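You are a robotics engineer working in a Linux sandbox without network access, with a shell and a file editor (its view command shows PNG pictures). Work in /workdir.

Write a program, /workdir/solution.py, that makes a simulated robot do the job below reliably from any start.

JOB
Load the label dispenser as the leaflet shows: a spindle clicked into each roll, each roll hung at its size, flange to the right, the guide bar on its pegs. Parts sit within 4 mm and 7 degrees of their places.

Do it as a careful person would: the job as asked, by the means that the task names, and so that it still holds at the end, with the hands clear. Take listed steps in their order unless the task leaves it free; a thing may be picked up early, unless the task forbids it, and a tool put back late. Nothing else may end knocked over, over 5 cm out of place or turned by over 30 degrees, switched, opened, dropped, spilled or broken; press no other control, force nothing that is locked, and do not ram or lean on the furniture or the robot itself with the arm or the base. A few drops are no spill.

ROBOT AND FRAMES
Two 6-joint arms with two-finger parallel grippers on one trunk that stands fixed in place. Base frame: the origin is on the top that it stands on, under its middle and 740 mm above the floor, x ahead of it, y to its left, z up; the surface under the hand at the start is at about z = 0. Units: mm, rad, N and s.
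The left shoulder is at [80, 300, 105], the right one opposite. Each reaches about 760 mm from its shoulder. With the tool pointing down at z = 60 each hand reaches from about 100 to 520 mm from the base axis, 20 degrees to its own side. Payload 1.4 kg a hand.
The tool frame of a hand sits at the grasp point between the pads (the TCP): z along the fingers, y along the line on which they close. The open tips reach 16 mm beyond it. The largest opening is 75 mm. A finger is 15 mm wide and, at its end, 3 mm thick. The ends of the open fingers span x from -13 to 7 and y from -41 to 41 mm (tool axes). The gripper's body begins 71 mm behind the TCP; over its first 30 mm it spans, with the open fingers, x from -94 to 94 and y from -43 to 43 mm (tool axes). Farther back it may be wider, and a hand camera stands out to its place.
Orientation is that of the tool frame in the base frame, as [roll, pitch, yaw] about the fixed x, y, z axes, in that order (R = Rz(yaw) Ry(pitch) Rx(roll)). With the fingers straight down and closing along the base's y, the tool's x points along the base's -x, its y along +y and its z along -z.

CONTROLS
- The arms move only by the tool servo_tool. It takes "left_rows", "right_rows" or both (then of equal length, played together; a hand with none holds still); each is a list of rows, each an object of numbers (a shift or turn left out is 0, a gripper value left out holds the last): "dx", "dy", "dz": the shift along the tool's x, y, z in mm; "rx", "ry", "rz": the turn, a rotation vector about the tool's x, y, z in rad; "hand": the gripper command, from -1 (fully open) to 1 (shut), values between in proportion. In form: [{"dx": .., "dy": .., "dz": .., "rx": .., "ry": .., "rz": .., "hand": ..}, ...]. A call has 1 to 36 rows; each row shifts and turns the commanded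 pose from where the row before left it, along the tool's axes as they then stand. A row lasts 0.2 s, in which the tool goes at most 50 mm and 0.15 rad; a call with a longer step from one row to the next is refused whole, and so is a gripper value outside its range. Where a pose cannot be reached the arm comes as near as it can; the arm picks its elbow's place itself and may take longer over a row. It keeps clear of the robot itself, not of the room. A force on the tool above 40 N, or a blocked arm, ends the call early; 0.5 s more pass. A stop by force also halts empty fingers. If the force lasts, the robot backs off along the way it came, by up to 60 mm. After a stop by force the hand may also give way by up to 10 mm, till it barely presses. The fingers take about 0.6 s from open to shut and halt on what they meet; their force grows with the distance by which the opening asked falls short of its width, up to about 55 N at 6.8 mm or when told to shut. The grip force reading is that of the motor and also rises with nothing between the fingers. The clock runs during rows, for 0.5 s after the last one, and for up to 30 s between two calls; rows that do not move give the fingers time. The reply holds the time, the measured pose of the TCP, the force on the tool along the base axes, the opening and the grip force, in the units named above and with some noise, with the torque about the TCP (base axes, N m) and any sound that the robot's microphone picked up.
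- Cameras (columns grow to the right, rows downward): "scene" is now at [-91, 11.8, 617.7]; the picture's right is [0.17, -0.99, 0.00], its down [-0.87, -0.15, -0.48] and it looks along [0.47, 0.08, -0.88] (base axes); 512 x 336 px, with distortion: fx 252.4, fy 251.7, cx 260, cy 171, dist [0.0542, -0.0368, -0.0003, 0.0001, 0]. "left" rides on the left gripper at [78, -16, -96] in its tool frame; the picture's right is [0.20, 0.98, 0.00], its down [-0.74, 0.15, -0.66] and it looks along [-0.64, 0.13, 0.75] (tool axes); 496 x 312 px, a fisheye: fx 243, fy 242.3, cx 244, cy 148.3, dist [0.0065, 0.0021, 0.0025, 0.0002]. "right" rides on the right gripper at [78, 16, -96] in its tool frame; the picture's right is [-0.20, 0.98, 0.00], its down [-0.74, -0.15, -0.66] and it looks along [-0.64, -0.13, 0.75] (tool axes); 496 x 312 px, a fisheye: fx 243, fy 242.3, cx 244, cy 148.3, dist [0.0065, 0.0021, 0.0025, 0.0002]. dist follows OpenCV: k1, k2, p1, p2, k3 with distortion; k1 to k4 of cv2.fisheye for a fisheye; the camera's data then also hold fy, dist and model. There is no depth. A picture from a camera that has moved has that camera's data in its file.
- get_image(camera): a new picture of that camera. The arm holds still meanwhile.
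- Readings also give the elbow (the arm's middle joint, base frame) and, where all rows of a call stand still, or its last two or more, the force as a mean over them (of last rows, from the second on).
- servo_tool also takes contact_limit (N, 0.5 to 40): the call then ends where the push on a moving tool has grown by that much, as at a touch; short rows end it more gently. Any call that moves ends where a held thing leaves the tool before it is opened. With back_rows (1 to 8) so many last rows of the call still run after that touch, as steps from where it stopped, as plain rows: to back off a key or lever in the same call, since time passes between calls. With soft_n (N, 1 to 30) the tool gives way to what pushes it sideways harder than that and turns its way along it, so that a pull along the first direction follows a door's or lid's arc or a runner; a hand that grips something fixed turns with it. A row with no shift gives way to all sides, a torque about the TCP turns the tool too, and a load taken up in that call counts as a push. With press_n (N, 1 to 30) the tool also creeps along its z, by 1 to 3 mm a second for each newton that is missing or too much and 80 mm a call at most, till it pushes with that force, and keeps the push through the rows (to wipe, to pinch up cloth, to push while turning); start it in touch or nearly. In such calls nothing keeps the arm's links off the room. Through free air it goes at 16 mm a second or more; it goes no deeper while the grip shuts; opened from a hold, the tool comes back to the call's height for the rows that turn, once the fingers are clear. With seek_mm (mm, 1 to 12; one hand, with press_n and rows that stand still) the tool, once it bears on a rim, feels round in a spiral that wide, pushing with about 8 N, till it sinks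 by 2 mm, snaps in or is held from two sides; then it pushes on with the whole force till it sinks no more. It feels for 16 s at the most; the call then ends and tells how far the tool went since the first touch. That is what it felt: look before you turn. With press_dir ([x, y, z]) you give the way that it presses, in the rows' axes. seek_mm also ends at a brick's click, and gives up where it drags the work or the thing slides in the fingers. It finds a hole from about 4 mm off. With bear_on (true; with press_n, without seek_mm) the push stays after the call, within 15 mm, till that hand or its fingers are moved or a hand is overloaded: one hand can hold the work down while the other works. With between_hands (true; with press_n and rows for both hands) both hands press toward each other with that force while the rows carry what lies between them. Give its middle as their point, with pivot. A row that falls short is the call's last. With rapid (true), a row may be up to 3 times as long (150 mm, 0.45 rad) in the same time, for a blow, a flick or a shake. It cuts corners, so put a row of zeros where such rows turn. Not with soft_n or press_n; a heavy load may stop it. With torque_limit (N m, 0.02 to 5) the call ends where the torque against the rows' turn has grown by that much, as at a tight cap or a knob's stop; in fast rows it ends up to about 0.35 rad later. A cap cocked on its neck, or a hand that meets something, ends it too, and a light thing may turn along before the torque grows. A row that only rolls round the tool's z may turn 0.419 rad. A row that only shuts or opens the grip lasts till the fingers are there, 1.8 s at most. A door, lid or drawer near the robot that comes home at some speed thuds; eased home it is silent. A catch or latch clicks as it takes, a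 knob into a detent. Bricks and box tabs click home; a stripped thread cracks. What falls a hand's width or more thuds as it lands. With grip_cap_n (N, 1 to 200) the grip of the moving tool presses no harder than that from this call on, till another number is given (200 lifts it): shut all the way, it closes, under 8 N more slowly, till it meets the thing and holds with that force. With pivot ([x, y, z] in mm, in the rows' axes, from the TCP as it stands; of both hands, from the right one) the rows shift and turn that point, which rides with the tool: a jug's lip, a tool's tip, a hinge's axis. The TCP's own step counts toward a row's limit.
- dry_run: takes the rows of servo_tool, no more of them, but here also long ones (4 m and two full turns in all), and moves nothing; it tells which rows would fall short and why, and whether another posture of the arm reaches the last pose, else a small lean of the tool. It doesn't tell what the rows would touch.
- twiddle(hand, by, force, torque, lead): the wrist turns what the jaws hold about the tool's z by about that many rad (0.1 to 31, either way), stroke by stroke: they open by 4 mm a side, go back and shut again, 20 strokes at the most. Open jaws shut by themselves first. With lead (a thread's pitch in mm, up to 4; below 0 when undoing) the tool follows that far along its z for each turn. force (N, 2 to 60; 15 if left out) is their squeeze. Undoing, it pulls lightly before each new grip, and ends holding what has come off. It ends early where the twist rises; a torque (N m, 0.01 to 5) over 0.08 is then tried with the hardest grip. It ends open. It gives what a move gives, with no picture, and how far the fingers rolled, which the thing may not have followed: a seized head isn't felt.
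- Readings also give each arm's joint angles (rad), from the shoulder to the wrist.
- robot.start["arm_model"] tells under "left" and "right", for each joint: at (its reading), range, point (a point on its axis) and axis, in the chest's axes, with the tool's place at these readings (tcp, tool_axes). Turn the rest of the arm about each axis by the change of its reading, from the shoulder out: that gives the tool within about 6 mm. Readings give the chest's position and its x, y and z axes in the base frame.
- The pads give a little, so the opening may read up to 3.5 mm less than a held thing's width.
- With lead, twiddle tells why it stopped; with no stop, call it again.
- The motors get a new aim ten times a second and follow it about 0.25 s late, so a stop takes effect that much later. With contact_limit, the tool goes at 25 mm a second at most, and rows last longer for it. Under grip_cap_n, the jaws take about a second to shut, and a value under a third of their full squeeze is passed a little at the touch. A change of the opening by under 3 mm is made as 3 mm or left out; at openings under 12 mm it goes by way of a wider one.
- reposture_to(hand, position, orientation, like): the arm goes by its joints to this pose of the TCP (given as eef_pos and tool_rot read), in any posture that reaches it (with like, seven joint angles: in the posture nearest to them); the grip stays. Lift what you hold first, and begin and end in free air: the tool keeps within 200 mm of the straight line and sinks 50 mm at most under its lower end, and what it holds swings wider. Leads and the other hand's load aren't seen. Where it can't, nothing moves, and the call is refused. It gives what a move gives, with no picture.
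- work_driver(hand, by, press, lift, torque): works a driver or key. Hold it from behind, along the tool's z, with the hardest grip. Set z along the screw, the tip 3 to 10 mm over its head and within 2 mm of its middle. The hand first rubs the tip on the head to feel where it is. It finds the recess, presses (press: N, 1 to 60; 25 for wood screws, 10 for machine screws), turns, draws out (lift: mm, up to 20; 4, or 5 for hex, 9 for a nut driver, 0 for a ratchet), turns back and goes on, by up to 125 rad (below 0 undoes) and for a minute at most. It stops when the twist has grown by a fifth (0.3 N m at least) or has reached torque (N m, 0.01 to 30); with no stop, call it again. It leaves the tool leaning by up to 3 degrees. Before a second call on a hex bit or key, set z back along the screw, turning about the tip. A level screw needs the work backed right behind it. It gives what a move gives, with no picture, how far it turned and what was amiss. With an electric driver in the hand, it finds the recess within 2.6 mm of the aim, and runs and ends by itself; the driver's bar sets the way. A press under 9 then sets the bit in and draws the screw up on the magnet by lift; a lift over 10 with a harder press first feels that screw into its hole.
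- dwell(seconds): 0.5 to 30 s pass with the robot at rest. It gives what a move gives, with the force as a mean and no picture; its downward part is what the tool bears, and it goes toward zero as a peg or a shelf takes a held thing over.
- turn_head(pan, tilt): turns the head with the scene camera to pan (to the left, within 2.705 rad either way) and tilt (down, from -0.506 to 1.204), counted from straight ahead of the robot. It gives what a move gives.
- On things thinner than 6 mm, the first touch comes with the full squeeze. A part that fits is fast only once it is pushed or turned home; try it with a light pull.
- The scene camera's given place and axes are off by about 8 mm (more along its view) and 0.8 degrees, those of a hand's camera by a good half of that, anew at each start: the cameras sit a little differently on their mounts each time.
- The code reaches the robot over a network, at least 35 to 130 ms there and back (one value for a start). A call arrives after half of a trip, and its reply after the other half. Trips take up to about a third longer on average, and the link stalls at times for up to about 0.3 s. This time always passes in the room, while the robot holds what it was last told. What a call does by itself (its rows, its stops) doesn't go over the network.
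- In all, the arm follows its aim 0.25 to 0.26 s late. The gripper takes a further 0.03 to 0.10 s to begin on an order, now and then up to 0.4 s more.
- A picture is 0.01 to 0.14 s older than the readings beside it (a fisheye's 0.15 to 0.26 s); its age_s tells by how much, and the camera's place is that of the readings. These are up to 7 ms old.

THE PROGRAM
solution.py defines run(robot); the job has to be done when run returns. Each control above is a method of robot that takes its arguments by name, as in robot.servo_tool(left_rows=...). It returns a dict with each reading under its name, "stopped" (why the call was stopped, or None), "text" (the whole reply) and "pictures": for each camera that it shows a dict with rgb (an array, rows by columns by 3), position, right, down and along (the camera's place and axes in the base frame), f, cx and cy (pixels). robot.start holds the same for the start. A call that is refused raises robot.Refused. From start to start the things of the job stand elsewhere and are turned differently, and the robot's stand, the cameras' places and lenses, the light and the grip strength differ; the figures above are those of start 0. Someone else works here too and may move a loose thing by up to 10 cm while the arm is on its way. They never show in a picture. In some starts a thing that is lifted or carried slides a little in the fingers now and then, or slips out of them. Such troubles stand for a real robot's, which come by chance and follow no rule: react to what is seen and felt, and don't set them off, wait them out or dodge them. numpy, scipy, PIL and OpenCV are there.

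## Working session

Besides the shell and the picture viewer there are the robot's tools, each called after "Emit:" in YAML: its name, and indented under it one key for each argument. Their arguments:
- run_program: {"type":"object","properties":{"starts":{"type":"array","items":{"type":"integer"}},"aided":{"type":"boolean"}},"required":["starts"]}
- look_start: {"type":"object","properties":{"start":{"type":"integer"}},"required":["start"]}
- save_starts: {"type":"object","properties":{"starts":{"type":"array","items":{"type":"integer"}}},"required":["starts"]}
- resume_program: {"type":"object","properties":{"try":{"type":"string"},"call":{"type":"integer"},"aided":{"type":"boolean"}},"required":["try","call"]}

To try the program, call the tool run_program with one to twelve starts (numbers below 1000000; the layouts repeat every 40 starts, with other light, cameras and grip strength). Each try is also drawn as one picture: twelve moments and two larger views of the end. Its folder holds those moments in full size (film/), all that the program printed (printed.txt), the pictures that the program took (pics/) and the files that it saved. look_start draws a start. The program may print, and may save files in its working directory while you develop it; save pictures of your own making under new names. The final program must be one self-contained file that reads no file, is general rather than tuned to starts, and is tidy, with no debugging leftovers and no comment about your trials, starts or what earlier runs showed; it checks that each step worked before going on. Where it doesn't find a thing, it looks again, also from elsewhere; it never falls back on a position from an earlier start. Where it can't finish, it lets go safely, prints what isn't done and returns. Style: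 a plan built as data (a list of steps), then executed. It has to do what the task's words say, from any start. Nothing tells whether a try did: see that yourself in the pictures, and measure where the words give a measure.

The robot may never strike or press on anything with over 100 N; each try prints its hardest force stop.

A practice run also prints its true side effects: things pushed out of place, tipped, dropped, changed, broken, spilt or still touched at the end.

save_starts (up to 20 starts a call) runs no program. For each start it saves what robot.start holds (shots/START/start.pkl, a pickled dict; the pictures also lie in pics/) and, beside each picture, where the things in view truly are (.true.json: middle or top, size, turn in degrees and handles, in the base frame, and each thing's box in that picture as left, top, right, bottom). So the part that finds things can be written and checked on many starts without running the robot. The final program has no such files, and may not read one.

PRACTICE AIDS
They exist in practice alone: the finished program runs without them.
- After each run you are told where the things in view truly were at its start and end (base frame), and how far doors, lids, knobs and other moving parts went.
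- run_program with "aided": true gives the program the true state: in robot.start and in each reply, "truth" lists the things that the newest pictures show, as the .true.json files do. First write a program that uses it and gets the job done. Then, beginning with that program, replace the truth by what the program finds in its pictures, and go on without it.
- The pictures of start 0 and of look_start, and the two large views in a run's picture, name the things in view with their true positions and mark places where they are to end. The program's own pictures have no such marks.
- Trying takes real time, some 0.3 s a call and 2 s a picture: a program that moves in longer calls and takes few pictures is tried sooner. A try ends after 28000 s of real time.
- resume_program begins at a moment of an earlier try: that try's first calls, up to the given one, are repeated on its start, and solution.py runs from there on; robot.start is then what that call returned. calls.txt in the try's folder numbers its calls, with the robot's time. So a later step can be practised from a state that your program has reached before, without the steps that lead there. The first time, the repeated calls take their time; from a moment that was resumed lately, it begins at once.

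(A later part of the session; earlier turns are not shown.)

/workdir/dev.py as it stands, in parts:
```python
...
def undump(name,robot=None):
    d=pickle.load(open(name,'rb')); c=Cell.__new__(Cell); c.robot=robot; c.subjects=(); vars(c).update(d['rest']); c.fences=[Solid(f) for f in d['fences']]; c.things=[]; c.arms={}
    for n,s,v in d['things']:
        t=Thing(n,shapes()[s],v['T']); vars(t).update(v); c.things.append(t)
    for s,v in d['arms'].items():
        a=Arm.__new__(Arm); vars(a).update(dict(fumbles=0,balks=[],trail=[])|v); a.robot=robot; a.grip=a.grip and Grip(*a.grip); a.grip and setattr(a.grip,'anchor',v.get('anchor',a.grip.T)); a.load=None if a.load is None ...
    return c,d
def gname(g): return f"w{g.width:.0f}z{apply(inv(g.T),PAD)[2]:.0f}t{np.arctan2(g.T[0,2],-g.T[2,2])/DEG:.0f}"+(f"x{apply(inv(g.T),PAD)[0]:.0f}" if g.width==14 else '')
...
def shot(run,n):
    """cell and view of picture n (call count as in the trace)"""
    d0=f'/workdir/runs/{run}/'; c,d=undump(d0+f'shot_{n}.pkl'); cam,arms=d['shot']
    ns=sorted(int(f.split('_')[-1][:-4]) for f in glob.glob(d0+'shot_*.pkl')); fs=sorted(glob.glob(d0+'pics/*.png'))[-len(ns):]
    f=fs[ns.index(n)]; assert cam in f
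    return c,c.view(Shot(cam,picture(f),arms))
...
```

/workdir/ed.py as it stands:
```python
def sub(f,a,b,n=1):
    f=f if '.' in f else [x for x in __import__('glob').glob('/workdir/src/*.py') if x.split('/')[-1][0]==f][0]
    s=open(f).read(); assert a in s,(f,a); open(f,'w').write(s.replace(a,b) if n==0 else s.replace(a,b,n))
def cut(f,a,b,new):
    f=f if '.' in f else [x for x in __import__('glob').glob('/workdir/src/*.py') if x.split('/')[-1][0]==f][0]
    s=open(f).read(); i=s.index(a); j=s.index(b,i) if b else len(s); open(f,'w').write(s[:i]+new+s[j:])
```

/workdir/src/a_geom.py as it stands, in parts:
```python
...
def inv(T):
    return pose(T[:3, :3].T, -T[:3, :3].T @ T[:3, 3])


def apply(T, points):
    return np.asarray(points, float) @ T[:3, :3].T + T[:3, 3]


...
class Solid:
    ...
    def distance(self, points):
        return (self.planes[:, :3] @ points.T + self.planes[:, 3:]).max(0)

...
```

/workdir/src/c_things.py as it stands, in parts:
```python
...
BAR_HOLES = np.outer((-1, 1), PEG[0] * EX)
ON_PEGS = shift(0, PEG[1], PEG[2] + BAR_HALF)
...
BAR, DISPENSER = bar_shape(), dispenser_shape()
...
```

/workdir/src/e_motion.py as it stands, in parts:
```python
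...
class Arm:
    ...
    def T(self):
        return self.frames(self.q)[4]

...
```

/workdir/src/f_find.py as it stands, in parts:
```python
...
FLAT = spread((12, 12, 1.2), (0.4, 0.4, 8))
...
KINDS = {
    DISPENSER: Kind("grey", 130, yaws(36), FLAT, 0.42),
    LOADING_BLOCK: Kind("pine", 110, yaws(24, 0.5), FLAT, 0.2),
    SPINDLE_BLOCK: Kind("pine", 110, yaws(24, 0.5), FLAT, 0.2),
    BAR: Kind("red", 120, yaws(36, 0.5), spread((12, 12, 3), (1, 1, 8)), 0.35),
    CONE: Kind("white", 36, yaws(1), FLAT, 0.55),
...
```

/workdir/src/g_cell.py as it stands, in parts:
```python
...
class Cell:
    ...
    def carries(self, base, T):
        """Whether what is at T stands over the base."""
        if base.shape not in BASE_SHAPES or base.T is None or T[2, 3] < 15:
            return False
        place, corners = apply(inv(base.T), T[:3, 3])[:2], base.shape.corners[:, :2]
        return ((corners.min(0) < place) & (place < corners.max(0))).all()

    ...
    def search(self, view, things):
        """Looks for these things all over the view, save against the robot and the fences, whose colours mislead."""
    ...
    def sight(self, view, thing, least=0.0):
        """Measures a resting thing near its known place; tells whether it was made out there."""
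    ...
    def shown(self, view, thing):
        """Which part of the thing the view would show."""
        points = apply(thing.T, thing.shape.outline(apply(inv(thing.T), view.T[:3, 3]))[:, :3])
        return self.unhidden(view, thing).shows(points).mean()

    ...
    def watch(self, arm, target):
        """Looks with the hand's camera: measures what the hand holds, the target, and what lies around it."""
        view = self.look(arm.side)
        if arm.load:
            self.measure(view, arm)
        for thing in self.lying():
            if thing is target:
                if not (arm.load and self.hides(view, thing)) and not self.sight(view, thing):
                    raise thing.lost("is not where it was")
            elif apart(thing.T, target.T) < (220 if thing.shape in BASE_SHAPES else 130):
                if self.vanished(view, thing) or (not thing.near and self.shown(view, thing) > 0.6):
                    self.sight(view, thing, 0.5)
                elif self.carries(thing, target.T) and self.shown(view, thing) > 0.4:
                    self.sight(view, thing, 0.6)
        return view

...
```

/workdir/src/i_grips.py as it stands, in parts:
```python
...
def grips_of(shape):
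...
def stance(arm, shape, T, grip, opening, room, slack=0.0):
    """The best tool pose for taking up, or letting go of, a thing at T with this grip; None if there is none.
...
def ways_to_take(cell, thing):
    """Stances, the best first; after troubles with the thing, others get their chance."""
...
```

```bash
cd /workdir && cat src/f_find.py; cat dev.py; cat bld.sh rs.sh tr.sh mk.sh fin.py; cat e.py
```

```text
# ---------------------------------------------------------------- finding things in a picture

CELL = 4.0
GROUND = np.moveaxis(np.mgrid[-60:760:CELL, -700:760:CELL, 0:1][..., 0], 0, -1)
LEAFLET_LEAN, LEAFLET_HEIGHT = 0.5, 275.0
POST = Drum(50, 0, 40, 560)
STAND = [Drum(52, 0, 50, 28), box((-250, 0), (-45, 45), (0, 32)), *PLATES.values()]
DESK = box((-900, 1200), (-1200, 1200), (-100, 0))
Sighting = namedtuple("Sighting", "score T seen")


def fences(view):
    """Solids for what bounds the desk: the leaning leaflets, the back wall and the wall on the left."""
    wood = ndimage.binary_opening((sample(view.like("desk"), view.pixels(GROUND)) > 0) & view.shows(GROUND))
    parts = ndimage.label(wood)[0]
    wood = (np.bincount(parts.ravel()) > 1500)[parts] & wood
    xs, ys = GROUND[:, 0, 0], GROUND[0, :, 1]
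    foot = ndimage.grey_closing(np.maximum((wood * xs[:, None]).max(0), 400), int(110 / CELL))
    wall = np.percentile((wood * ys).max(1)[(xs > 220) & (xs < 600)], 70)
    solids = [box((foot.max() + 5, 1200), (-900, 900), (0, 900)), box((-400, 900), (wall, wall + 300), (0, 900))]
    for k in range(0, len(ys) - 6, 6):
        x = foot[k:k + 7].min()
        if x < foot.max() - 40 and ys[k] < wall - 30:
            solids.append(Solid([(x + d, y, z) for y in ys[[k, k + 6]] for d, z in (
                (0, 0), (LEAFLET_LEAN * LEAFLET_HEIGHT, LEAFLET_HEIGHT), (300, LEAFLET_HEIGHT), (300, 0))]))
    return solids


def spots(view, colour, size, count):
    """Places over the desk where the colour stands out in a patch of about this size."""
    level = GROUND + (0, 0, BLOCK_HEIGHT + 4)
    like = sample(view.may_be(colour), view.pixels(level)).clip(0) * view.shows(level) * (level[..., 0] < 600)
    like = ndimage.gaussian_filter(like, size / CELL / 4) - ndimage.gaussian_filter(like, size / CELL / 2)
    peaks = (like == ndimage.maximum_filter(like, int(size / CELL))) & (like > 0.04)
    return level[peaks][np.argsort(-like[peaks])][:count]


def resting(shape, place, R, level=0.0):
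    """The pose at this place in which the shape, turned by R, touches the level."""
    return pose(R, (place[0], place[1], level - (shape.corners @ R[2]).min()))


def leans(*tilts):
    """Turns that lean z by so many degrees, in so many directions."""
    return [frame((0, 0, 0), heading(a, tilt * DEG))[:3, :3] for tilt, n in tilts for a in around(n)]


def yaws(n, part=1.0):
    return [turn(a * part * EZ)[:3, :3] for a in around(n)]


FLAT = spread((12, 12, 1.2), (0.4, 0.4, 8))
LOOSE = spread((8, 8, 5), 10)
SEEN_BEFORE, HELD = 0.3, 0.42       # how surely such a thing is known to be there


def pin_down(view, shape, T, allowed, level=True, known=0.0):
    """The shape fitted from T on, scored from 0 to 1. The surer it is known to be there, the less its colour counts."""
    blurs = (3, 2, 1.4, 1, 0.8, 0.7) if apart(T, view.T) < 400 else (1.5, 1, 0.8, 0.7)
    found = fit(view, shape, T, allowed, blurs)
    share = max(match(view, shape, found.T, 0, level)[1], 0)
    return Sighting(float(np.sqrt((share + known * (1 - share)) * found.support)), found.T, found.seen)


# The ways in which things rest: the tilt of the axis in degrees, and the height of the middle.
RESTS = {SPINDLE: [(67, 14.7), (0, 28), (0, 30)], BAR: [(0, 6), (0, PEG[2] + 6)],
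         **{shape: [(0, 10), (0, 28), (90, 28)] for shape in ROLLS.values()},
         **{shape: [(0, 28), (90, SLOT_HEIGHT), (90, 28)] for shape in (*TOPPED.values(), *LOADED.values())}}


def steadied(view, shape, sighting, known):
    """The sighting, held to a known way of resting if that suits the picture as well."""
    eye, place, axis = view.T[:3, 3], sighting.T[:3, 3], sighting.T[:3, 2]
    for tilt, height in sorted(RESTS.get(shape, ()), key=lambda rest: abs(rest[1] - place[2])):
        if abs(angle_between(axis, EZ) / DEG - tilt) < 17 and abs(place[2] - height) < 8:
            way = np.arctan2(axis[1], axis[0])
            T = frame(place + (place - eye) * (height - place[2]) / (place[2] - eye[2]), heading(way, tilt * DEG),
                      sighting.T[:3, 1])
            held = pin_down(view, shape, T, spread((6, 6, 1), (15 / shape.radius, 15 / shape.radius, 8)), known=known)
            if held.score > sighting.score - 0.06:
                return held
    return sighting


Kind = namedtuple("Kind", "colour size turns allowed least")
KINDS = {
    DISPENSER: Kind("grey", 130, yaws(36), FLAT, 0.42),
    LOADING_BLOCK: Kind("pine", 110, yaws(24, 0.5), FLAT, 0.2),
    SPINDLE_BLOCK: Kind("pine", 110, yaws(24, 0.5), FLAT, 0.2),
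    BAR: Kind("red", 120, yaws(36, 0.5), spread((12, 12, 3), (1, 1, 8)), 0.35),
    CONE: Kind("white", 36, yaws(1), FLAT, 0.55),
    DISH: Kind("grey", 56, yaws(1), FLAT, 0.6),
    SPINDLE: Kind("orange", 36, leans((0, 1), (67, 16), (135, 8)), LOOSE, 0.4),
    **{shape: Kind(colour, 56, leans((0, 1), (20, 6), (36, 10), (62, 10), (90, 12)), LOOSE, 0.45)
       for colour, shape in ROLLS.items()},
    **{shape: Kind(colour, 56, leans((0, 1)), LOOSE, 0.45) for colour, shape in TOPPED.items()},
    **{shape: Kind(colour, 56, leans((0, 1), (35, 10), (90, 16), (145, 10)), LOOSE, 0.45)
       for colour, shape in LOADED.items()},
}


def find_at(view, shape, place, reach, others):
    """The shape near this place, in whichever way it rests on the desk or on the others (a Room)."""
    kind, guesses = KINDS[shape], []
    for R in kind.turns:
        start = resting(shape, place, R)
        guesses.append(match(view, shape, start, reach))
        if kind.allowed is not FLAT and R[2, 2] > 0.99:
            guesses.append(match(view, shape, shift(0, 0, 2.5 if shape is SPINDLE else BLOCK_HEIGHT) @ start, reach))
    sightings = [Sighting(0.0, start, 0.0)]
    for _, share, T in sorted(guesses, key=lambda guess: -guess[0]):
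        if share > 0.1 and len(sightings) < 5 and credible(shape, T, others):
            sightings.append(pin_down(view, shape, match(view, shape, T, 4)[2], kind.allowed))
    return max((s._replace(score=s.score * min(1, s.seen / 0.6)) for s in sightings), key=lambda s: s.score)


def credible(shape, T, others):
    """Whether the shape at T lies neither deep in one of the others nor in the air."""
    if KINDS[shape].allowed is FLAT:
        return min(s.distance(np.array([[*T[:2, 3], 4]]))[0] for s in others.solids) > 0
    standing = T[2, 2] > 0.97 and "orange" in shape.colours
    limbs = limbs_of(shape)
    room = others.clearance([(limb, T) for limb in (limbs[:2] if standing else limbs)], 25, -99)
    return room > -7 and (room < 8 + 14 * standing or apply(T, shape.corners)[:, 2].min() < 1)


import pickle,json,os,sys,glob,time
np.set_printoptions(precision=2, suppress=True, linewidth=170)
def start(i): return pickle.load(open(f'/workdir/shots/{i}/start.pkl','rb'))
def truth(i,cam='scene'): return json.load(open(f'/workdir/shots/{i}/pics/000_{cam}.true.json'))['things']
def picture(f):
    f=f[:-4] if f.endswith('.png') else f
    p=json.load(open(f+'.json')); p['rgb']=cv2.imread(f+'.png')[...,::-1].copy(); return p
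def draw(view,shape,T,s=3,im=None,col=(0,255,0),raw=None):
    if im is None: im=cv2.resize(np.clip(view.rgb,0,255).astype(np.uint8)[...,::-1],None,fx=s,fy=s,interpolation=cv2.INTER_CUBIC)
    P=apply(T,shape.outline(apply(inv(T),view.T[:3,3]))[:,:3]); P=P[view.shows(P)]
    for u in view.pixels(P): cv2.circle(im,tuple(((u+.5)*s-.5).round().astype(int).tolist()),1 if s>2 else 0,col,-1)
    return im
def crop(view,shape,T,s=6,w=50,h=42,both=True):
    u=view.pixels(T[:3,3]).round().astype(int); u=np.clip(u,[w,h],view.size-[w,h])
    a=cv2.resize(np.clip(view.rgb,0,255).astype(np.uint8)[...,::-1],None,fx=s,fy=s,interpolation=cv2.INTER_CUBIC); b=draw(view,shape,T,s,a.copy())
    return np.vstack([i[(u[1]-h)*s:(u[1]+h)*s,(u[0]-w)*s:(u[0]+w)*s] for i in ((a,b) if both else (b,))])
def grid(ims,cols):
    h=max(i.shape[0] for i in ims); w=max(i.shape[1] for i in ims)
    ims=[cv2.copyMakeBorder(i,0,h-i.shape[0],0,w-i.shape[1],0) for i in ims]
    while len(ims)%cols: ims.append(np.zeros_like(ims[0]))
    return np.vstack([np.hstack(ims[i:i+cols]) for i in range(0,len(ims),cols)])
sys.path.insert(0,'/workdir')
CLOCK=dict(t=0,n=0,pic=0); LOG=None
def trace(*a):
    a=[x() if callable(x) else x for x in a]
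    if 'cone' in str(a[0]): return
    print(f"[{CLOCK['t']:.0f}s c{CLOCK['n']} p{CLOCK['pic']}]",*[round(x,2) if isinstance(x,float) else x for x in a],file=LOG,flush=True)
def mark(cell,step):
    dump(cell,f"cell_{CLOCK['n']}.pkl"); return '== '+step.text
TRUTH=[]
def true(name,near=None):
    L=[t for t in TRUTH if name in t['name']]
    return min(L,key=lambda t:0 if near is None else norm(np.array(t['centre'])-near)) if L else None
def err(thing,T):
    t=true(thing.name.split()[-1] if 'block' not in thing.name else thing.name,T[:3,3]) if thing.name!='spindle' else true('roll spindle',T[:3,3])
    if thing.name.endswith('roll'): t=true('label roll',T[:3,3])
    if thing.name=='dispenser': t=true('dispenser base'); T=T@shift(0,-12.5,32)
    if 'block' in thing.name: T=T@shift(0,0,9)
    return f"err {(T[:3,3]-t['centre']).round(1)} t{t['tilt']}" if t else ''
class Counted:
    def __init__(s,r): s.r=r; s.start=r.start; s.Refused=r.Refused
    def __getattr__(s,k):
        def f(**a):
            x=getattr(s.r,k)(**a); CLOCK['n']+=1; CLOCK['t']=x.get('time_s',CLOCK['t'])
            if k=='get_image': CLOCK['pic']=CLOCK['n']
            if 'truth' in x: TRUTH[:]=x['truth'] if isinstance(x['truth'],list) else x['truth']['things']
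            if 'heard' in x['text'] or 'sound' in x['text'] or x['stopped']: trace('    TEXT',x['stopped'],[l for l in x['text'].split('\n') if 'sound' in l or 'heard' in l])
            odd=[l for l in x['text'].split('\n') if 'short' in l]
            if odd: trace('    ODD',odd)
            return x
        return f
_snap=Cell.snap
def _snap2(s,camera):
    x=_snap(s,camera)
    if LOG: dump(s,f"shot_{CLOCK['n']}.pkl",shot=(x.camera,x.arms))
    return x
Cell.snap=_snap2
def dump(cell,name,**more):
    d=dict(arms={s:{k:v for k,v in vars(a).items() if k not in('robot','load','grip')}|{'grip':a.grip and (a.grip.T,a.grip.width),'anchor':a.grip and a.grip.anchor}|{'load':cell.things.index(a.load) if a.load else None} for s,a in cell.arms.items()},
      things=[(t.name,shape_name(t.shape),{k:v for k,v in vars(t).items() if k not in('name','shape')}) for t in cell.things],fences=[f.corners for f in cell.fences],
      rest={k:v for k,v in vars(cell).items() if k not in('robot','arms','things','fences','subjects')},**more)
    pickle.dump(d,open(name,'wb'))
def shapes():
    return dict(SPINDLE=SPINDLE,LB=LOADING_BLOCK,SB=SPINDLE_BLOCK,BAR=BAR,D=DISPENSER,CONE=CONE,DISH=DISH,**ROLLS,**{'L'+k:v for k,v in LOADED.items()},**{'T'+k:v for k,v in TOPPED.items()})
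def shape_name(s): return [k for k,v in shapes().items() if v is s][0]
def undump(name,robot=None):
    d=pickle.load(open(name,'rb')); c=Cell.__new__(Cell); c.robot=robot; c.subjects=(); vars(c).update(d['rest']); c.fences=[Solid(f) for f in d['fences']]; c.things=[]; c.arms={}
    for n,s,v in d['things']:
        t=Thing(n,shapes()[s],v['T']); vars(t).update(v); c.things.append(t)
    for s,v in d['arms'].items():
        a=Arm.__new__(Arm); vars(a).update(dict(fumbles=0,balks=[],trail=[])|v); a.robot=robot; a.grip=a.grip and Grip(*a.grip); a.grip and setattr(a.grip,'anchor',v.get('anchor',a.grip.T)); a.load=None if a.load is None else c.things[a.load]; c.arms[s]=a
    return c,d
def gname(g): return f"w{g.width:.0f}z{apply(inv(g.T),PAD)[2]:.0f}t{np.arctan2(g.T[0,2],-g.T[2,2])/DEG:.0f}"+(f"x{apply(inv(g.T),PAD)[0]:.0f}" if g.width==14 else '')
def say(cell,thing,step):
    if step is None: return 'NOWAY'
    if isinstance(step,Meeting): return f"pass>{cell.other(step.giver).side[0].upper()} {gname(step.taken)} c{step.cost:.1f}"
    return f"{'put' if cell.holder(thing) else 'take'} {step.arm.side[0].upper()} {gname(step.grip)} tilt{angle_between(step.T[:3,2],-EZ)/DEG:.0f} c{step.cost:.1f}"
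def shot(run,n):
    """cell and view of picture n (call count as in the trace)"""
    d0=f'/workdir/runs/{run}/'; c,d=undump(d0+f'shot_{n}.pkl'); cam,arms=d['shot']
    ns=sorted(int(f.split('_')[-1][:-4]) for f in glob.glob(d0+'shot_*.pkl')); fs=sorted(glob.glob(d0+'pics/*.png'))[-len(ns):]
    f=fs[ns.index(n)]; assert cam in f
    return c,c.view(Shot(cam,picture(f),arms))
def plot(ys,lim,w=260,h=170):
    im=np.full((h,w,3),255,np.uint8)
    for g in (-.5,0,.5): y=int(h/2-g*h/2); cv2.line(im,(0,y),(w,y),(200,200,200),1)
    for y,col in zip(ys,((200,0,0),(0,0,0),(0,0,220))):
        P=np.c_[np.linspace(4,w-4,len(y)),h/2-np.clip(np.array(y)/lim,-1,1)*h/2].astype(np.int32); cv2.polylines(im,[P],False,col,1,cv2.LINE_AA)
        if col[0]:
            for p in P: cv2.circle(im,tuple(p.tolist()),2,col,-1)
    cv2.rectangle(im,(0,0),(w-1,h-1),(0,0,0)); return im
def show(run,n,names,s=2,box=None):
    c,v=shot(run,n); im=None
    for name,col in zip(names,((0,255,0),(0,0,255),(255,0,255))):
        t=c[name] if name!='s' else min((t for t in c.things if t.shape is SPINDLE and t.T is not None),key=lambda t:(not c.holder(t),apart(t.T,c['white roll'].T))); a=c.holder(t)
        if a: c.measure(v,a); T=a.T@a.grip.T
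        else: c.sight(v,t); T=t.T
        im=draw(c.unhidden(v,t),t.shape,T,s,im,col)
    u=v.pixels(T[:3,3]).astype(int); u=np.clip(u,(100,80),v.size-(100,80))
    return im[(u[1]-80)*s:(u[1]+80)*s,(u[0]-100)*s:(u[0]+100)*s]
#!/bin/bash
cat /workdir/src/*.py /workdir/dev.py "$@" > /workdir/solution.py; python3 -m py_compile /workdir/solution.py
#!/bin/bash
# dev: build for a resume: rs.sh RUN CALL
echo "RUN,CALL='$1',$2" > /tmp/rc.py; /workdir/bld.sh /tmp/rc.py /workdir/r.py
#!/bin/bash
# dev: condensed trace
grep -v -e "sight" -e "^\[.*\] \(left\|right\|scene\) " -e " glide " /workdir/runs/$1*_start$2/trace.txt | awk '{k=$0; sub(/^\[[^]]*\] /,"",k); if (k!=p || k !~ /^==/) print; if (k ~ /^==/) p=k}' | cut -c1-150
#!/bin/bash
# dev: run a script after the sources
cat /workdir/src/*.py /workdir/dev.py "$1" > /tmp/t_$$.py; shift; OMP_NUM_THREADS=1 OPENBLAS_NUM_THREADS=1 python3 /tmp/t_$$.py "$@"
import glob,re,ast,builtins,symtable
s=''.join(open(f).read() for f in sorted(glob.glob('/workdir/src/*.py')))
s=''.join(l for l in s.splitlines(True) if 'trace(' not in l)
s=re.sub(r'\n{4,}','\n\n\n',s).rstrip('\n')+'\n'
open('/workdir/solution.py','w').write(s); open('/workdir/final.py','w').write(s)
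t=ast.parse(s); top=symtable.symtable(s,'s','exec')
defined={x.get_name() for x in top.get_symbols() if x.is_assigned() or x.is_imported() or x.is_namespace()}
used=set()
def walk(tb):
    for x in tb.get_symbols():
        if x.is_global() and x.is_referenced(): used.add(x.get_name())
        elif tb.get_type()=='function' and x.is_local() and not x.is_referenced() and not x.get_name().startswith(('_','.')) and not any(x.get_name() in [y.get_name() for y in c.get_symbols()] for c in tb.get_children()): print('unused local',tb.get_name(),x.get_name())
    for c in tb.get_children(): walk(c)
walk(top)
print('undefined',used-defined-set(dir(builtins)))
print('unused',defined-used)
attrs=[n for n in ast.walk(t) if isinstance(n,ast.Attribute)]
loaded={n.attr for n in attrs if isinstance(n.ctx,ast.Load)}
print('attrs never read',{n.attr for n in attrs}-loaded)
print('methods unused',{f.name for c in ast.walk(t) if isinstance(c,ast.ClassDef) for f in c.body if isinstance(f,ast.FunctionDef)}-loaded)
print('long',[i+1 for i,l in enumerate(s.split('\n')) if len(l)>120], 'lines',s.count('\n'))
for i,l in enumerate(s.split('\n')):
    if re.match(r'(def |class |@|# ----)',l) and i>3:
        L=s.split('\n')
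        if not (L[i-1]=='' and L[i-2]=='') and not L[i-1].startswith('@') and not L[i-2].startswith('# ---'): print('blank',i+1,l)
_run=run
def run(robot):
    global LOG,MOST_TROUBLES
    LOG=open('trace.txt','w'); MOST_TROUBLES=5
    _run(Counted(robot))
```

```bash
cd /workdir && ls runs/046_start228/*.pkl | tr '\n' ' '; grep -n "sight" runs/046_start228/trace.txt | cut -c1-160 | head -40
cat > x.py <<'EOF'
for n in (637,641,657,666):
    try: c,d=undump(f'/workdir/runs/046_start228/cell_{n}.pkl')
    except Exception as e: print(n,e); continue
    bar=c['guide bar']; D=c['dispenser'].T
    print(n,bar.near,bar.failures,apply(inv(D@ON_PEGS)@bar.T,BAR_HOLES) if bar.T is not None else None)
    print('  balks',[len(a.balks) for a in c.arms.values()])
    room=c.room(bar)
    for grip in grips_of(BAR)[:8]:
        print('  ',gname(grip),[ (s and round(s.cost,1)) for s in (stance(arm,BAR,bar.T,grip,grip.opening,room,11) for arm in c.arms.values())])
    print('  ways',[(t.arm.side,gname(t.grip)) for t in ways_to_take(c,bar)])
EOF
./mk.sh x.py
```

```text
runs/046_start228/cell_622.pkl runs/046_start228/cell_637.pkl runs/046_start228/cell_641.pkl runs/046_start228/cell_648.pkl runs/046_start228/cell_651.pkl runs/046_start228/cell_654.pkl runs/046_start228/cell_657.pkl runs/046_start228/cell_663.pkl runs/046_start228/cell_666.pkl runs/046_start228/cell_679.pkl runs/046_start228/cell_712.pkl runs/046_start228/shot_625.pkl runs/046_start228/shot_628.pkl runs/046_start228/shot_632.pkl runs/046_start228/shot_636.pkl runs/046_start228/shot_641.pkl runs/046_start228/shot_648.pkl runs/046_start228/shot_651.pkl runs/046_start228/shot_654.pkl runs/046_start228/shot_657.pkl runs/046_start228/shot_663.pkl runs/046_start228/shot_666.pkl runs/046_start228/shot_670.pkl runs/046_start228/shot_679.pkl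 runs/046_start228/shot_681.pkl runs/046_start228/shot_687.pkl runs/046_start228/shot_709.pkl runs/046_start228/shot_712.pkl runs/046_start228/shot_715.pkl runs/046_start228/shot_718.pkl runs/046_start228/shot_722.pkl runs/046_start228/shot_726.pkl 2:[1017s c628 p628]   sight dispenser 0.67 [377.68  -6.64   0.66] 0 err [-2.1  2.   0.6] t0
3:[1017s c628 p628]   sight guide bar 0.86 [339.77 -20.91  21.85] 0 err [-0.2  3.1 -8.2] t5
4:[1017s c628 p628]   sight white roll 0.64 [352.73  61.39  51.74] 92 err [-1.3  2.4 -0.3] t90
5:[1017s c628 p628]   sight black roll 0.77 [377.8   -3.6   50.52] 90 err [-1.2  2.4 -1.5] t90
6:[1017s c628 p628]   sight blue roll 0.71 [402.5  -71.67  50.63] 89 err [-1.5  1.3 -1.4] t90
7:[1031s c632 p632]   sight dispenser 0.63 [377.82  -5.44  -0.12] 1 err [-1.8  2.9 -0.1] t0
9:[1044s c636 p636]   sight dispenser 0.67 [382.41  -7.04  -0.14] 0 err [ 2.6  1.7 -0.2] t0
13:[1058s c641 p641]   sight guide bar 0.85 [339.73 -21.81  30.18] 5 err [-0.3  2.2  0.2] t5
18:[1080s c651 p651]   sight dispenser 0.52 [377.71  -6.84   0.81] 0 err [-2.   1.8  0.8] t0
20:[1086s c654 p654]   sight dispenser 0.53 [377.94  -6.96   0.62] 0 err [-1.8  1.7  0.6] t0
22:[1089s c657 p657]   sight guide bar 0.9 [345.57 -28.66   6.36] 0 err [  5.6  -4.7 -23.6] t5
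27:[1110s c666 p666]   sight dispenser 0.62 [378.74  -8.45   0.  ] 0 err [-1.   0.2 -0. ] t0
28:[1110s c666 p666]   sight guide bar 0.85 [337.76 -23.89  20.34] 0 err [-2.2  0.1 -9.7] t5
31:[1125s c670 p670]   sight guide bar 0.88 [336.85 -22.49  20.41] 0 err [-3.2  1.5 -9.6] t5
37:[1138s c681 p681]   sight dispenser 0.74 [378.75  -7.44   0.7 ] 0 err [-1.   1.3  0.7] t0
39:[1144s c687 p687]   sight dispenser 0.7 [378.57  -7.34   1.  ] 0 err [-1.2  1.3  1. ] t0
52:[1192s c712 p712]   sight guide bar 0.89 [342.28 -22.25  20.8 ] 0 err [ 0.3 -0.2 -0.2] t0
54:[1209s c718 p718]   sight dispenser 0.71 [376.69  -9.83   1.24] 0 err [-3.1 -0.9  1.2] t0
55:[1209s c718 p718]   sight guide bar 0.85 [338.37 -22.87  19.52] 1 err [-3.6 -0.9 -1.5] t0
56:[1209s c718 p718]   sight white roll 0.84 [352.15  57.92  52.32] 89 err [-2.8 -1.1  0.3] t90
57:[1209s c718 p718]   sight black roll 0.66 [375.75  -7.61  51.35] 89 err [-3.3 -1.6 -0.6] t90
58:[1209s c718 p718]   sight blue roll 0.5 [400.87 -75.48  51.92] 90 err [-3.1 -2.5 -0.1] t90
59:[1221s c722 p722]   sight dispenser 0.66 [377.23  -6.6    0.72] 0 err [-2.5  2.   0.7] t0
61:[1232s c726 p726]   sight dispenser 0.62 [378.25  -9.1   -0.23] 0 err [-1.3 -0.4 -0.2] t0
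637 True 0 [[-107.61    0.     18.39]
 [ 107.61   -0.      0.01]]
  balks [0, 0]
   w14z5t-22x-109 [np.float64(2.1), np.float64(3.8)]
   w14z6t-30x-110 [np.float64(1.7), np.float64(4.0)]
   w14z6t-40x-111 [np.float64(1.9), None]
   w14z4t-8x108 [None, np.float64(1.8)]
   w14z3t0x108 [None, np.float64(3.0)]
   w14z3t10x110 [None, np.float64(3.1)]
   w14z4t20x111 [None, np.float64(3.3)]
   w14z4t30x112 [None, np.float64(3.5)]
  ways [('right', 'w14z4t-8x108'), ('right', 'w14z3t0x108'), ('right', 'w14z3t10x110'), ('right', 'w14z4t20x111'), ('right', 'w14z4t30x112'), ('right', 'w14z3t0x104'), ('right', 'w14z5t-22x-109'), ('right', 'w14z4t15x105'), ('right', 'w14z6t-30x-110'), ('right', 'w14z4t30x107'), ('right', 'w14z6t-30x-104')]
641 True 0 [[-108.41   -5.89   19.11]
 [ 106.78   -4.3     0.5 ]]
  balks [0, 0]
   w14z5t-22x-109 [np.float64(1.7), None]
   w14z6t-30x-110 [np.float64(2.0), None]
   w14z6t-40x-111 [np.float64(2.4), None]
   w14z4t-8x108 [None, np.float64(2.1)]
   w14z3t0x108 [None, None]
   w14z3t10x110 [None, None]
   w14z4t20x111 [None, None]
   w14z4t30x112 [None, None]
  ways []
657 True 1 [[117.01   2.25 -14.88]
 [-98.99   1.92 -14.84]]
  balks [0, 0]
   w14z5t-22x-109 [None, None]
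   w14z6t-30x-110 [None, None]
   w14z6t-40x-111 [None, None]
   w14z4t-8x108 [None, None]
   w14z3t0x108 [None, None]
   w14z3t10x110 [None, None]
   w14z4t20x111 [None, None]
   w14z4t30x112 [None, None]
  ways []
666 True 2 [[ 108.22   -0.56   -0.23]
 [-107.68   -6.96   -0.18]]
  balks [0, 0]
   w14z5t-22x-109 [None, None]
   w14z6t-30x-110 [None, np.float64(3.6)]
   w14z6t-40x-111 [None, np.float64(4.0)]
   w14z4t-8x108 [None, None]
   w14z3t0x108 [None, np.float64(2.7)]
   w14z3t10x110 [None, np.float64(2.8)]
   w14z4t20x111 [None, np.float64(3.0)]
   w14z4t30x112 [None, np.float64(3.2)]
  ways [('right', 'w14z3t10x110'), ('right', 'w14z3t0x108'), ('right', 'w14z4t20x111'), ('right', 'w14z6t-30x-110'), ('right', 'w14z4t30x112'), ('right', 'w14z6t-40x-111'), ('right', 'w14z4t15x105'), ('right', 'w14z3t0x104'), ('right', 'w14z4t30x107')]
```

```bash
cd /workdir && cat src/c_things.py; sed -n 262,282p src/g_cell.py
```

```text
# ---------------------------------------------------------------- the things of the job

SIZES = {"white": "M", "black": "L", "blue": "XL"}
ROLL_RADIUS, ROLL_HALF, BAR_HALF, PLATE = 28.0, 10.0, 6.0, 10.5
SEATED = 2.0            # how far a clicked spindle's middle lies from its roll's, toward the flange
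SLOT_PITCH, SLOT_HEIGHT, PEG = 72.0, 51.5, np.array([108.0, -40.0, 14.6])
HOLE_PITCH, BLOCK_HEIGHT = 80.0, 18.0
BAR_END, PEG_TOP = 118.0, 33.0
BAR_HOLES = np.outer((-1, 1), PEG[0] * EX)
ON_PEGS = shift(0, PEG[1], PEG[2] + BAR_HALF)


def spindle_solids(z=0.0):
    """Upper stub, flange, lower stub, barrel and the barrel's chamfer."""
    return [Drum(r0, z0 + z, r1, z1 + z, "orange") for r0, z0, r1, z1 in (
        (5.8, 11, 5.8, 25.5), (20, 8.2, 20, 11), (5.8, -25.5, 5.8, -10), (11.8, -7.6, 11.8, 8.2), (9, -10, 11.8, -7.6))]


def roll_shape(colour, spindle=()):
    rings = [circle(0, 0, z, r) for z in (-ROLL_HALF, ROLL_HALF) for r in (14, 12)]
    core = Drum(14, -ROLL_HALF - 0.1, 14, ROLL_HALF + 0.1, "card")
    return Shape([Drum(ROLL_RADIUS, -ROLL_HALF, ROLL_RADIUS, ROLL_HALF, colour), *spindle[:3]], rings, [core])


def block_shape(half, hole):
    xs, ys, places = (-115, 115), (-half, half), (-HOLE_PITCH, 0, HOLE_PITCH)
    return Shape([box(xs, ys, (0, BLOCK_HEIGHT), "pine")],
                 [rectangle(xs, ys, z, 6) for z in (0, BLOCK_HEIGHT)]
                 + [circle(x, 0, BLOCK_HEIGHT, hole) for x in places],
                 [Drum(hole, 1, hole, BLOCK_HEIGHT + 0.1, "hole", x) for x in places])


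def bar_shape():
    xs, ys, zs = (-BAR_END, BAR_END), (-7, 7), (-BAR_HALF, BAR_HALF)
    return Shape([box(xs, ys, zs, "red")],
                 [rectangle(xs, ys, z) for z in zs] + [circle(x, 0, z, 3.2) for x in (-PEG[0], PEG[0]) for z in zs]
                 + [line((x, y, zs[0]), (x, y, zs[1])) for x in xs for y in ys], girth=(BAR_END, 7, 7))


def dispenser_shape():
    """Origin under the middle slot; x runs from M to XL, y from the labels to the back."""
    plate, label = ((-125, 125), (-70, 45)), (-70, -50.6)
    half = [(28, PLATE), (16, 63), (9.2, 63), (6.4, 57.5), (6.4, 45.6)]       # of a wall: from its foot into its notch
    profile = half + [(-y, z) for y, z in half[::-1]]
    solids, marks = [box(*plate, (0, PLATE), "grey")], []
    edges = [rectangle(*plate, z, 6) for z in (0, PLATE)]
    for slot, colour in zip((-SLOT_PITCH, 0, SLOT_PITCH), SIZES):
        edges.append(rectangle((slot - 20, slot + 20), label, PLATE))
        marks.append(box((slot - 20, slot + 20), label, (1, PLATE + 0.1), colour))
        for side in (-1, 1):
            xs = slot + side * 13.5, slot + side * 18.5
            edges += [chain([(x, y, z) for y, z in profile], 4) for x in xs]
            edges += [line((xs[0], y, z), (xs[1], y, z), 5) for y, z in profile[1:-1]]
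            solids += [Solid([(x, s * y, z) for x in xs for y, z in half + [(6.4, PLATE)]], "grey") for s in (-1, 1)]
            solids.append(box(xs, (-8, 8), (PLATE, half[-1][1]), "grey"))
    for x in (-PEG[0], PEG[0]):
        solids += [Drum(7.5, PLATE, 7.5, PEG[2], "grey", x, PEG[1]), Drum(2.8, PEG[2], 2.8, PEG_TOP, "grey", x, PEG[1])]
    return Shape(solids, edges, marks)


SPINDLE = Shape(spindle_solids())
ROLLS = {colour: roll_shape(colour) for colour in SIZES}
TOPPED = {colour: roll_shape(colour, spindle_solids(SEATED + 1)) for colour in SIZES}      # the spindle stands loose
LOADED = {colour: roll_shape(colour, spindle_solids(SEATED)) for colour in SIZES}
LOADING_BLOCK, SPINDLE_BLOCK = block_shape(33, 10), block_shape(22, 7)
BAR, DISPENSER = bar_shape(), dispenser_shape()
CONE, DISH = Shape([Drum(17.5, -21, 14, 21, "white")]), Shape([Drum(29, -5.5, 29, 5.5, "grey")])


class Thing:
    """T is its pose, None while that is unknown; near tells whether a hand's camera has confirmed it."""

    def __init__(self, name, shape, T=None):
        self.name, self.shape, self.T, self.near, self.sought = name, shape, T, False, False
        self.failures, self.viewed = 0, []      # troubles with it; postures from which it was inspected
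        self.letdowns = []                      # poses at which it was taken to be, but was not found

    def solids(self):
        return [solid.moved(self.T) for solid in self.shape.solids]

    def guises(self):
        """The shapes in which it may turn up: a spindle that has not clicked may drop into a roll, or out of it."""
        pair = ROLLS.get(self.shape.colour), TOPPED.get(self.shape.colour)
        return pair if self.shape in pair else (self.shape,)

    def lost(self, how):
        self.letdowns.append(self.T)
        self.near, self.sought = False, not self.near
        return Trouble(f"the {self.name} {how}")


def aligned(shape, T, like):
    """Of the poses in which the shape looks as at T, the one nearest to like."""
    if shape in (BAR, LOADING_BLOCK, SPINDLE_BLOCK):
        return T if T[:3, 0] @ like[:3, 0] > 0 else T @ turn(np.pi * EZ)
    flipped = shape in ROLLS.values() and T[:3, 2] @ like[:3, 2] < -0.2
    return frame(T[:3, 3], -T[:3, 2] if flipped else T[:3, 2], like[:3, 1]) if shape.drums == shape.solids else T


def differs(A, B, mm, degrees):
    return apart(A, B) > mm or norm(turn_of(inv(A) @ B)) > degrees * DEG


        return view

    def measure(self, view, holder):
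        """How the held thing sits between the holder's fingers; it may have slid, or swung about their pads."""
        shape, anchor = holder.load.shape, holder.grip.anchor
        view, pad, start = self.unhidden(view, holder.load), holder.T @ shift(*PAD), holder.T @ anchor
        slide, swing = (2, 2) if shape is BAR else (4, 8)       # little of the bar is in view

        def fitted(T, degrees):
            return pin_down(view, shape, T, spread((slide, 1.5, slide), (1, degrees, 1), pad, T[:3, 3]), False, HELD)

        swung = sorted((match(view, shape, pad @ turn(a * DEG * EY) @ inv(pad) @ start, 10, False)
                        for a in range(-96, 97, 12)), key=lambda guess: -guess[0])
        best = max((fitted(T, swing) for T in (start, match(view, shape, start, 8, False)[2])), key=lambda s: s.score)
        for rival in (fitted(T, 8) for _, _, T in swung[:4] if best.score < 0.75):
            best = rival if rival.score > best.score + 0.08 else best
        T = inv(holder.T) @ aligned(shape, best.T, start)
        trace("  in hand", best.score, gap(T, anchor) * [1, 1, 1, 57, 57, 57], lambda: err(holder.load, best.T))
        if best.score < 0.48:
            raise Trouble(f"the {holder.load.name} is not made out in the {holder.side} hand")
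        holder.grip = Grip(T, holder.grip.width)
```

```bash
cd /workdir && cp -r src src_046 && cat > /tmp/e.py <<'EOF'
from ed import *
sub('f','''    if KINDS[shape].allowed is FLAT:
        return min(s.distance(np.array([[*T[:2, 3], 4]]))[0] for s in others.solids) > 0
    standing''','''    flat = KINDS[shape].allowed is FLAT
    middle = np.array([[*T[:2, 3], 4 if flat else T[2, 3]]])
    buried = min(s.distance(middle)[0] for s in others.solids) <= 0
    if flat or (buried and shape is BAR):
        return not buried
    standing''')
EOF
PYTHONPATH=/workdir python3 /tmp/e.py; cat > x.py <<'EOF'
for n in (641,657,666,670,712):
    c,v=shot('046_start228',n); bar=c['guide bar']
    print(n,'shown',c.shown(v,c['dispenser']),bar.T[:3,3],bar.near); c.sight(v,bar)
    c.sight(v,c['dispenser'])
EOF
./mk.sh x.py
```

```text
641 shown 0.27577937649880097 [344.8  -20.82  29.58] True
[0s c0 p0]   sight guide bar 0.85 [339.73 -21.81  30.18] 5 
[0s c0 p0]   sight dispenser 0.61 [378.71  -7.12   0.25] 0 
657 shown 0.49713631156930127 [352.21 -23.78   6.35] False
[0s c0 p0]   sight guide bar 0.9 [345.57 -28.66   6.36] 0 
[0s c0 p0]   sight dispenser 0.6 [378.1   -6.92   0.71] 0 
666 shown 0.7543478260869565 [343.71 -25.62  24.85] False
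[0s c0 p0]   sight guide bar 0.85 [337.79 -23.96  20.45] 0 
[0s c0 p0]   sight dispenser 0.68 [378.72  -8.45   0.02] 0 
670 shown 0.29691211401425177 [337.76 -23.89  20.34] True
[0s c0 p0]   sight guide bar 0.88 [336.85 -22.49  20.41] 0 
[0s c0 p0]   sight dispenser 0.68 [377.94  -7.36   0.36] 0 
712 shown 0.2893157262905162 [341.02 -21.24  21.51] True
[0s c0 p0]   sight guide bar 0.89 [342.28 -22.25  20.8 ] 0 
[0s c0 p0]   sight dispenser 0.62 [379.94  -9.2    0.66] 0 
```

```bash
cd /workdir && cat > /tmp/e.py <<'EOF'
from ed import *
sub('g','''                elif self.carries(thing, target.T) and self.shown(view, thing) > 0.4:
''','''                elif self.carries(thing, target.T) and self.shown(view, thing) > (0.25 if target.shape is BAR else 0.4):
''')
EOF
PYTHONPATH=/workdir python3 /tmp/e.py; cat > x.py <<'EOF'
c,v=shot('046_start228',648); bar=c['guide bar']
c.search(v,[bar]); print(bar.T)
EOF
./mk.sh x.py; ./bld.sh e.py
```

```text
[[ -0.3   -0.95  -0.01 344.06]
 [  0.95  -0.3   -0.   -25.3 ]
 [ -0.    -0.01   1.    24.03]
 [  0.     0.     0.     1.  ]]
```

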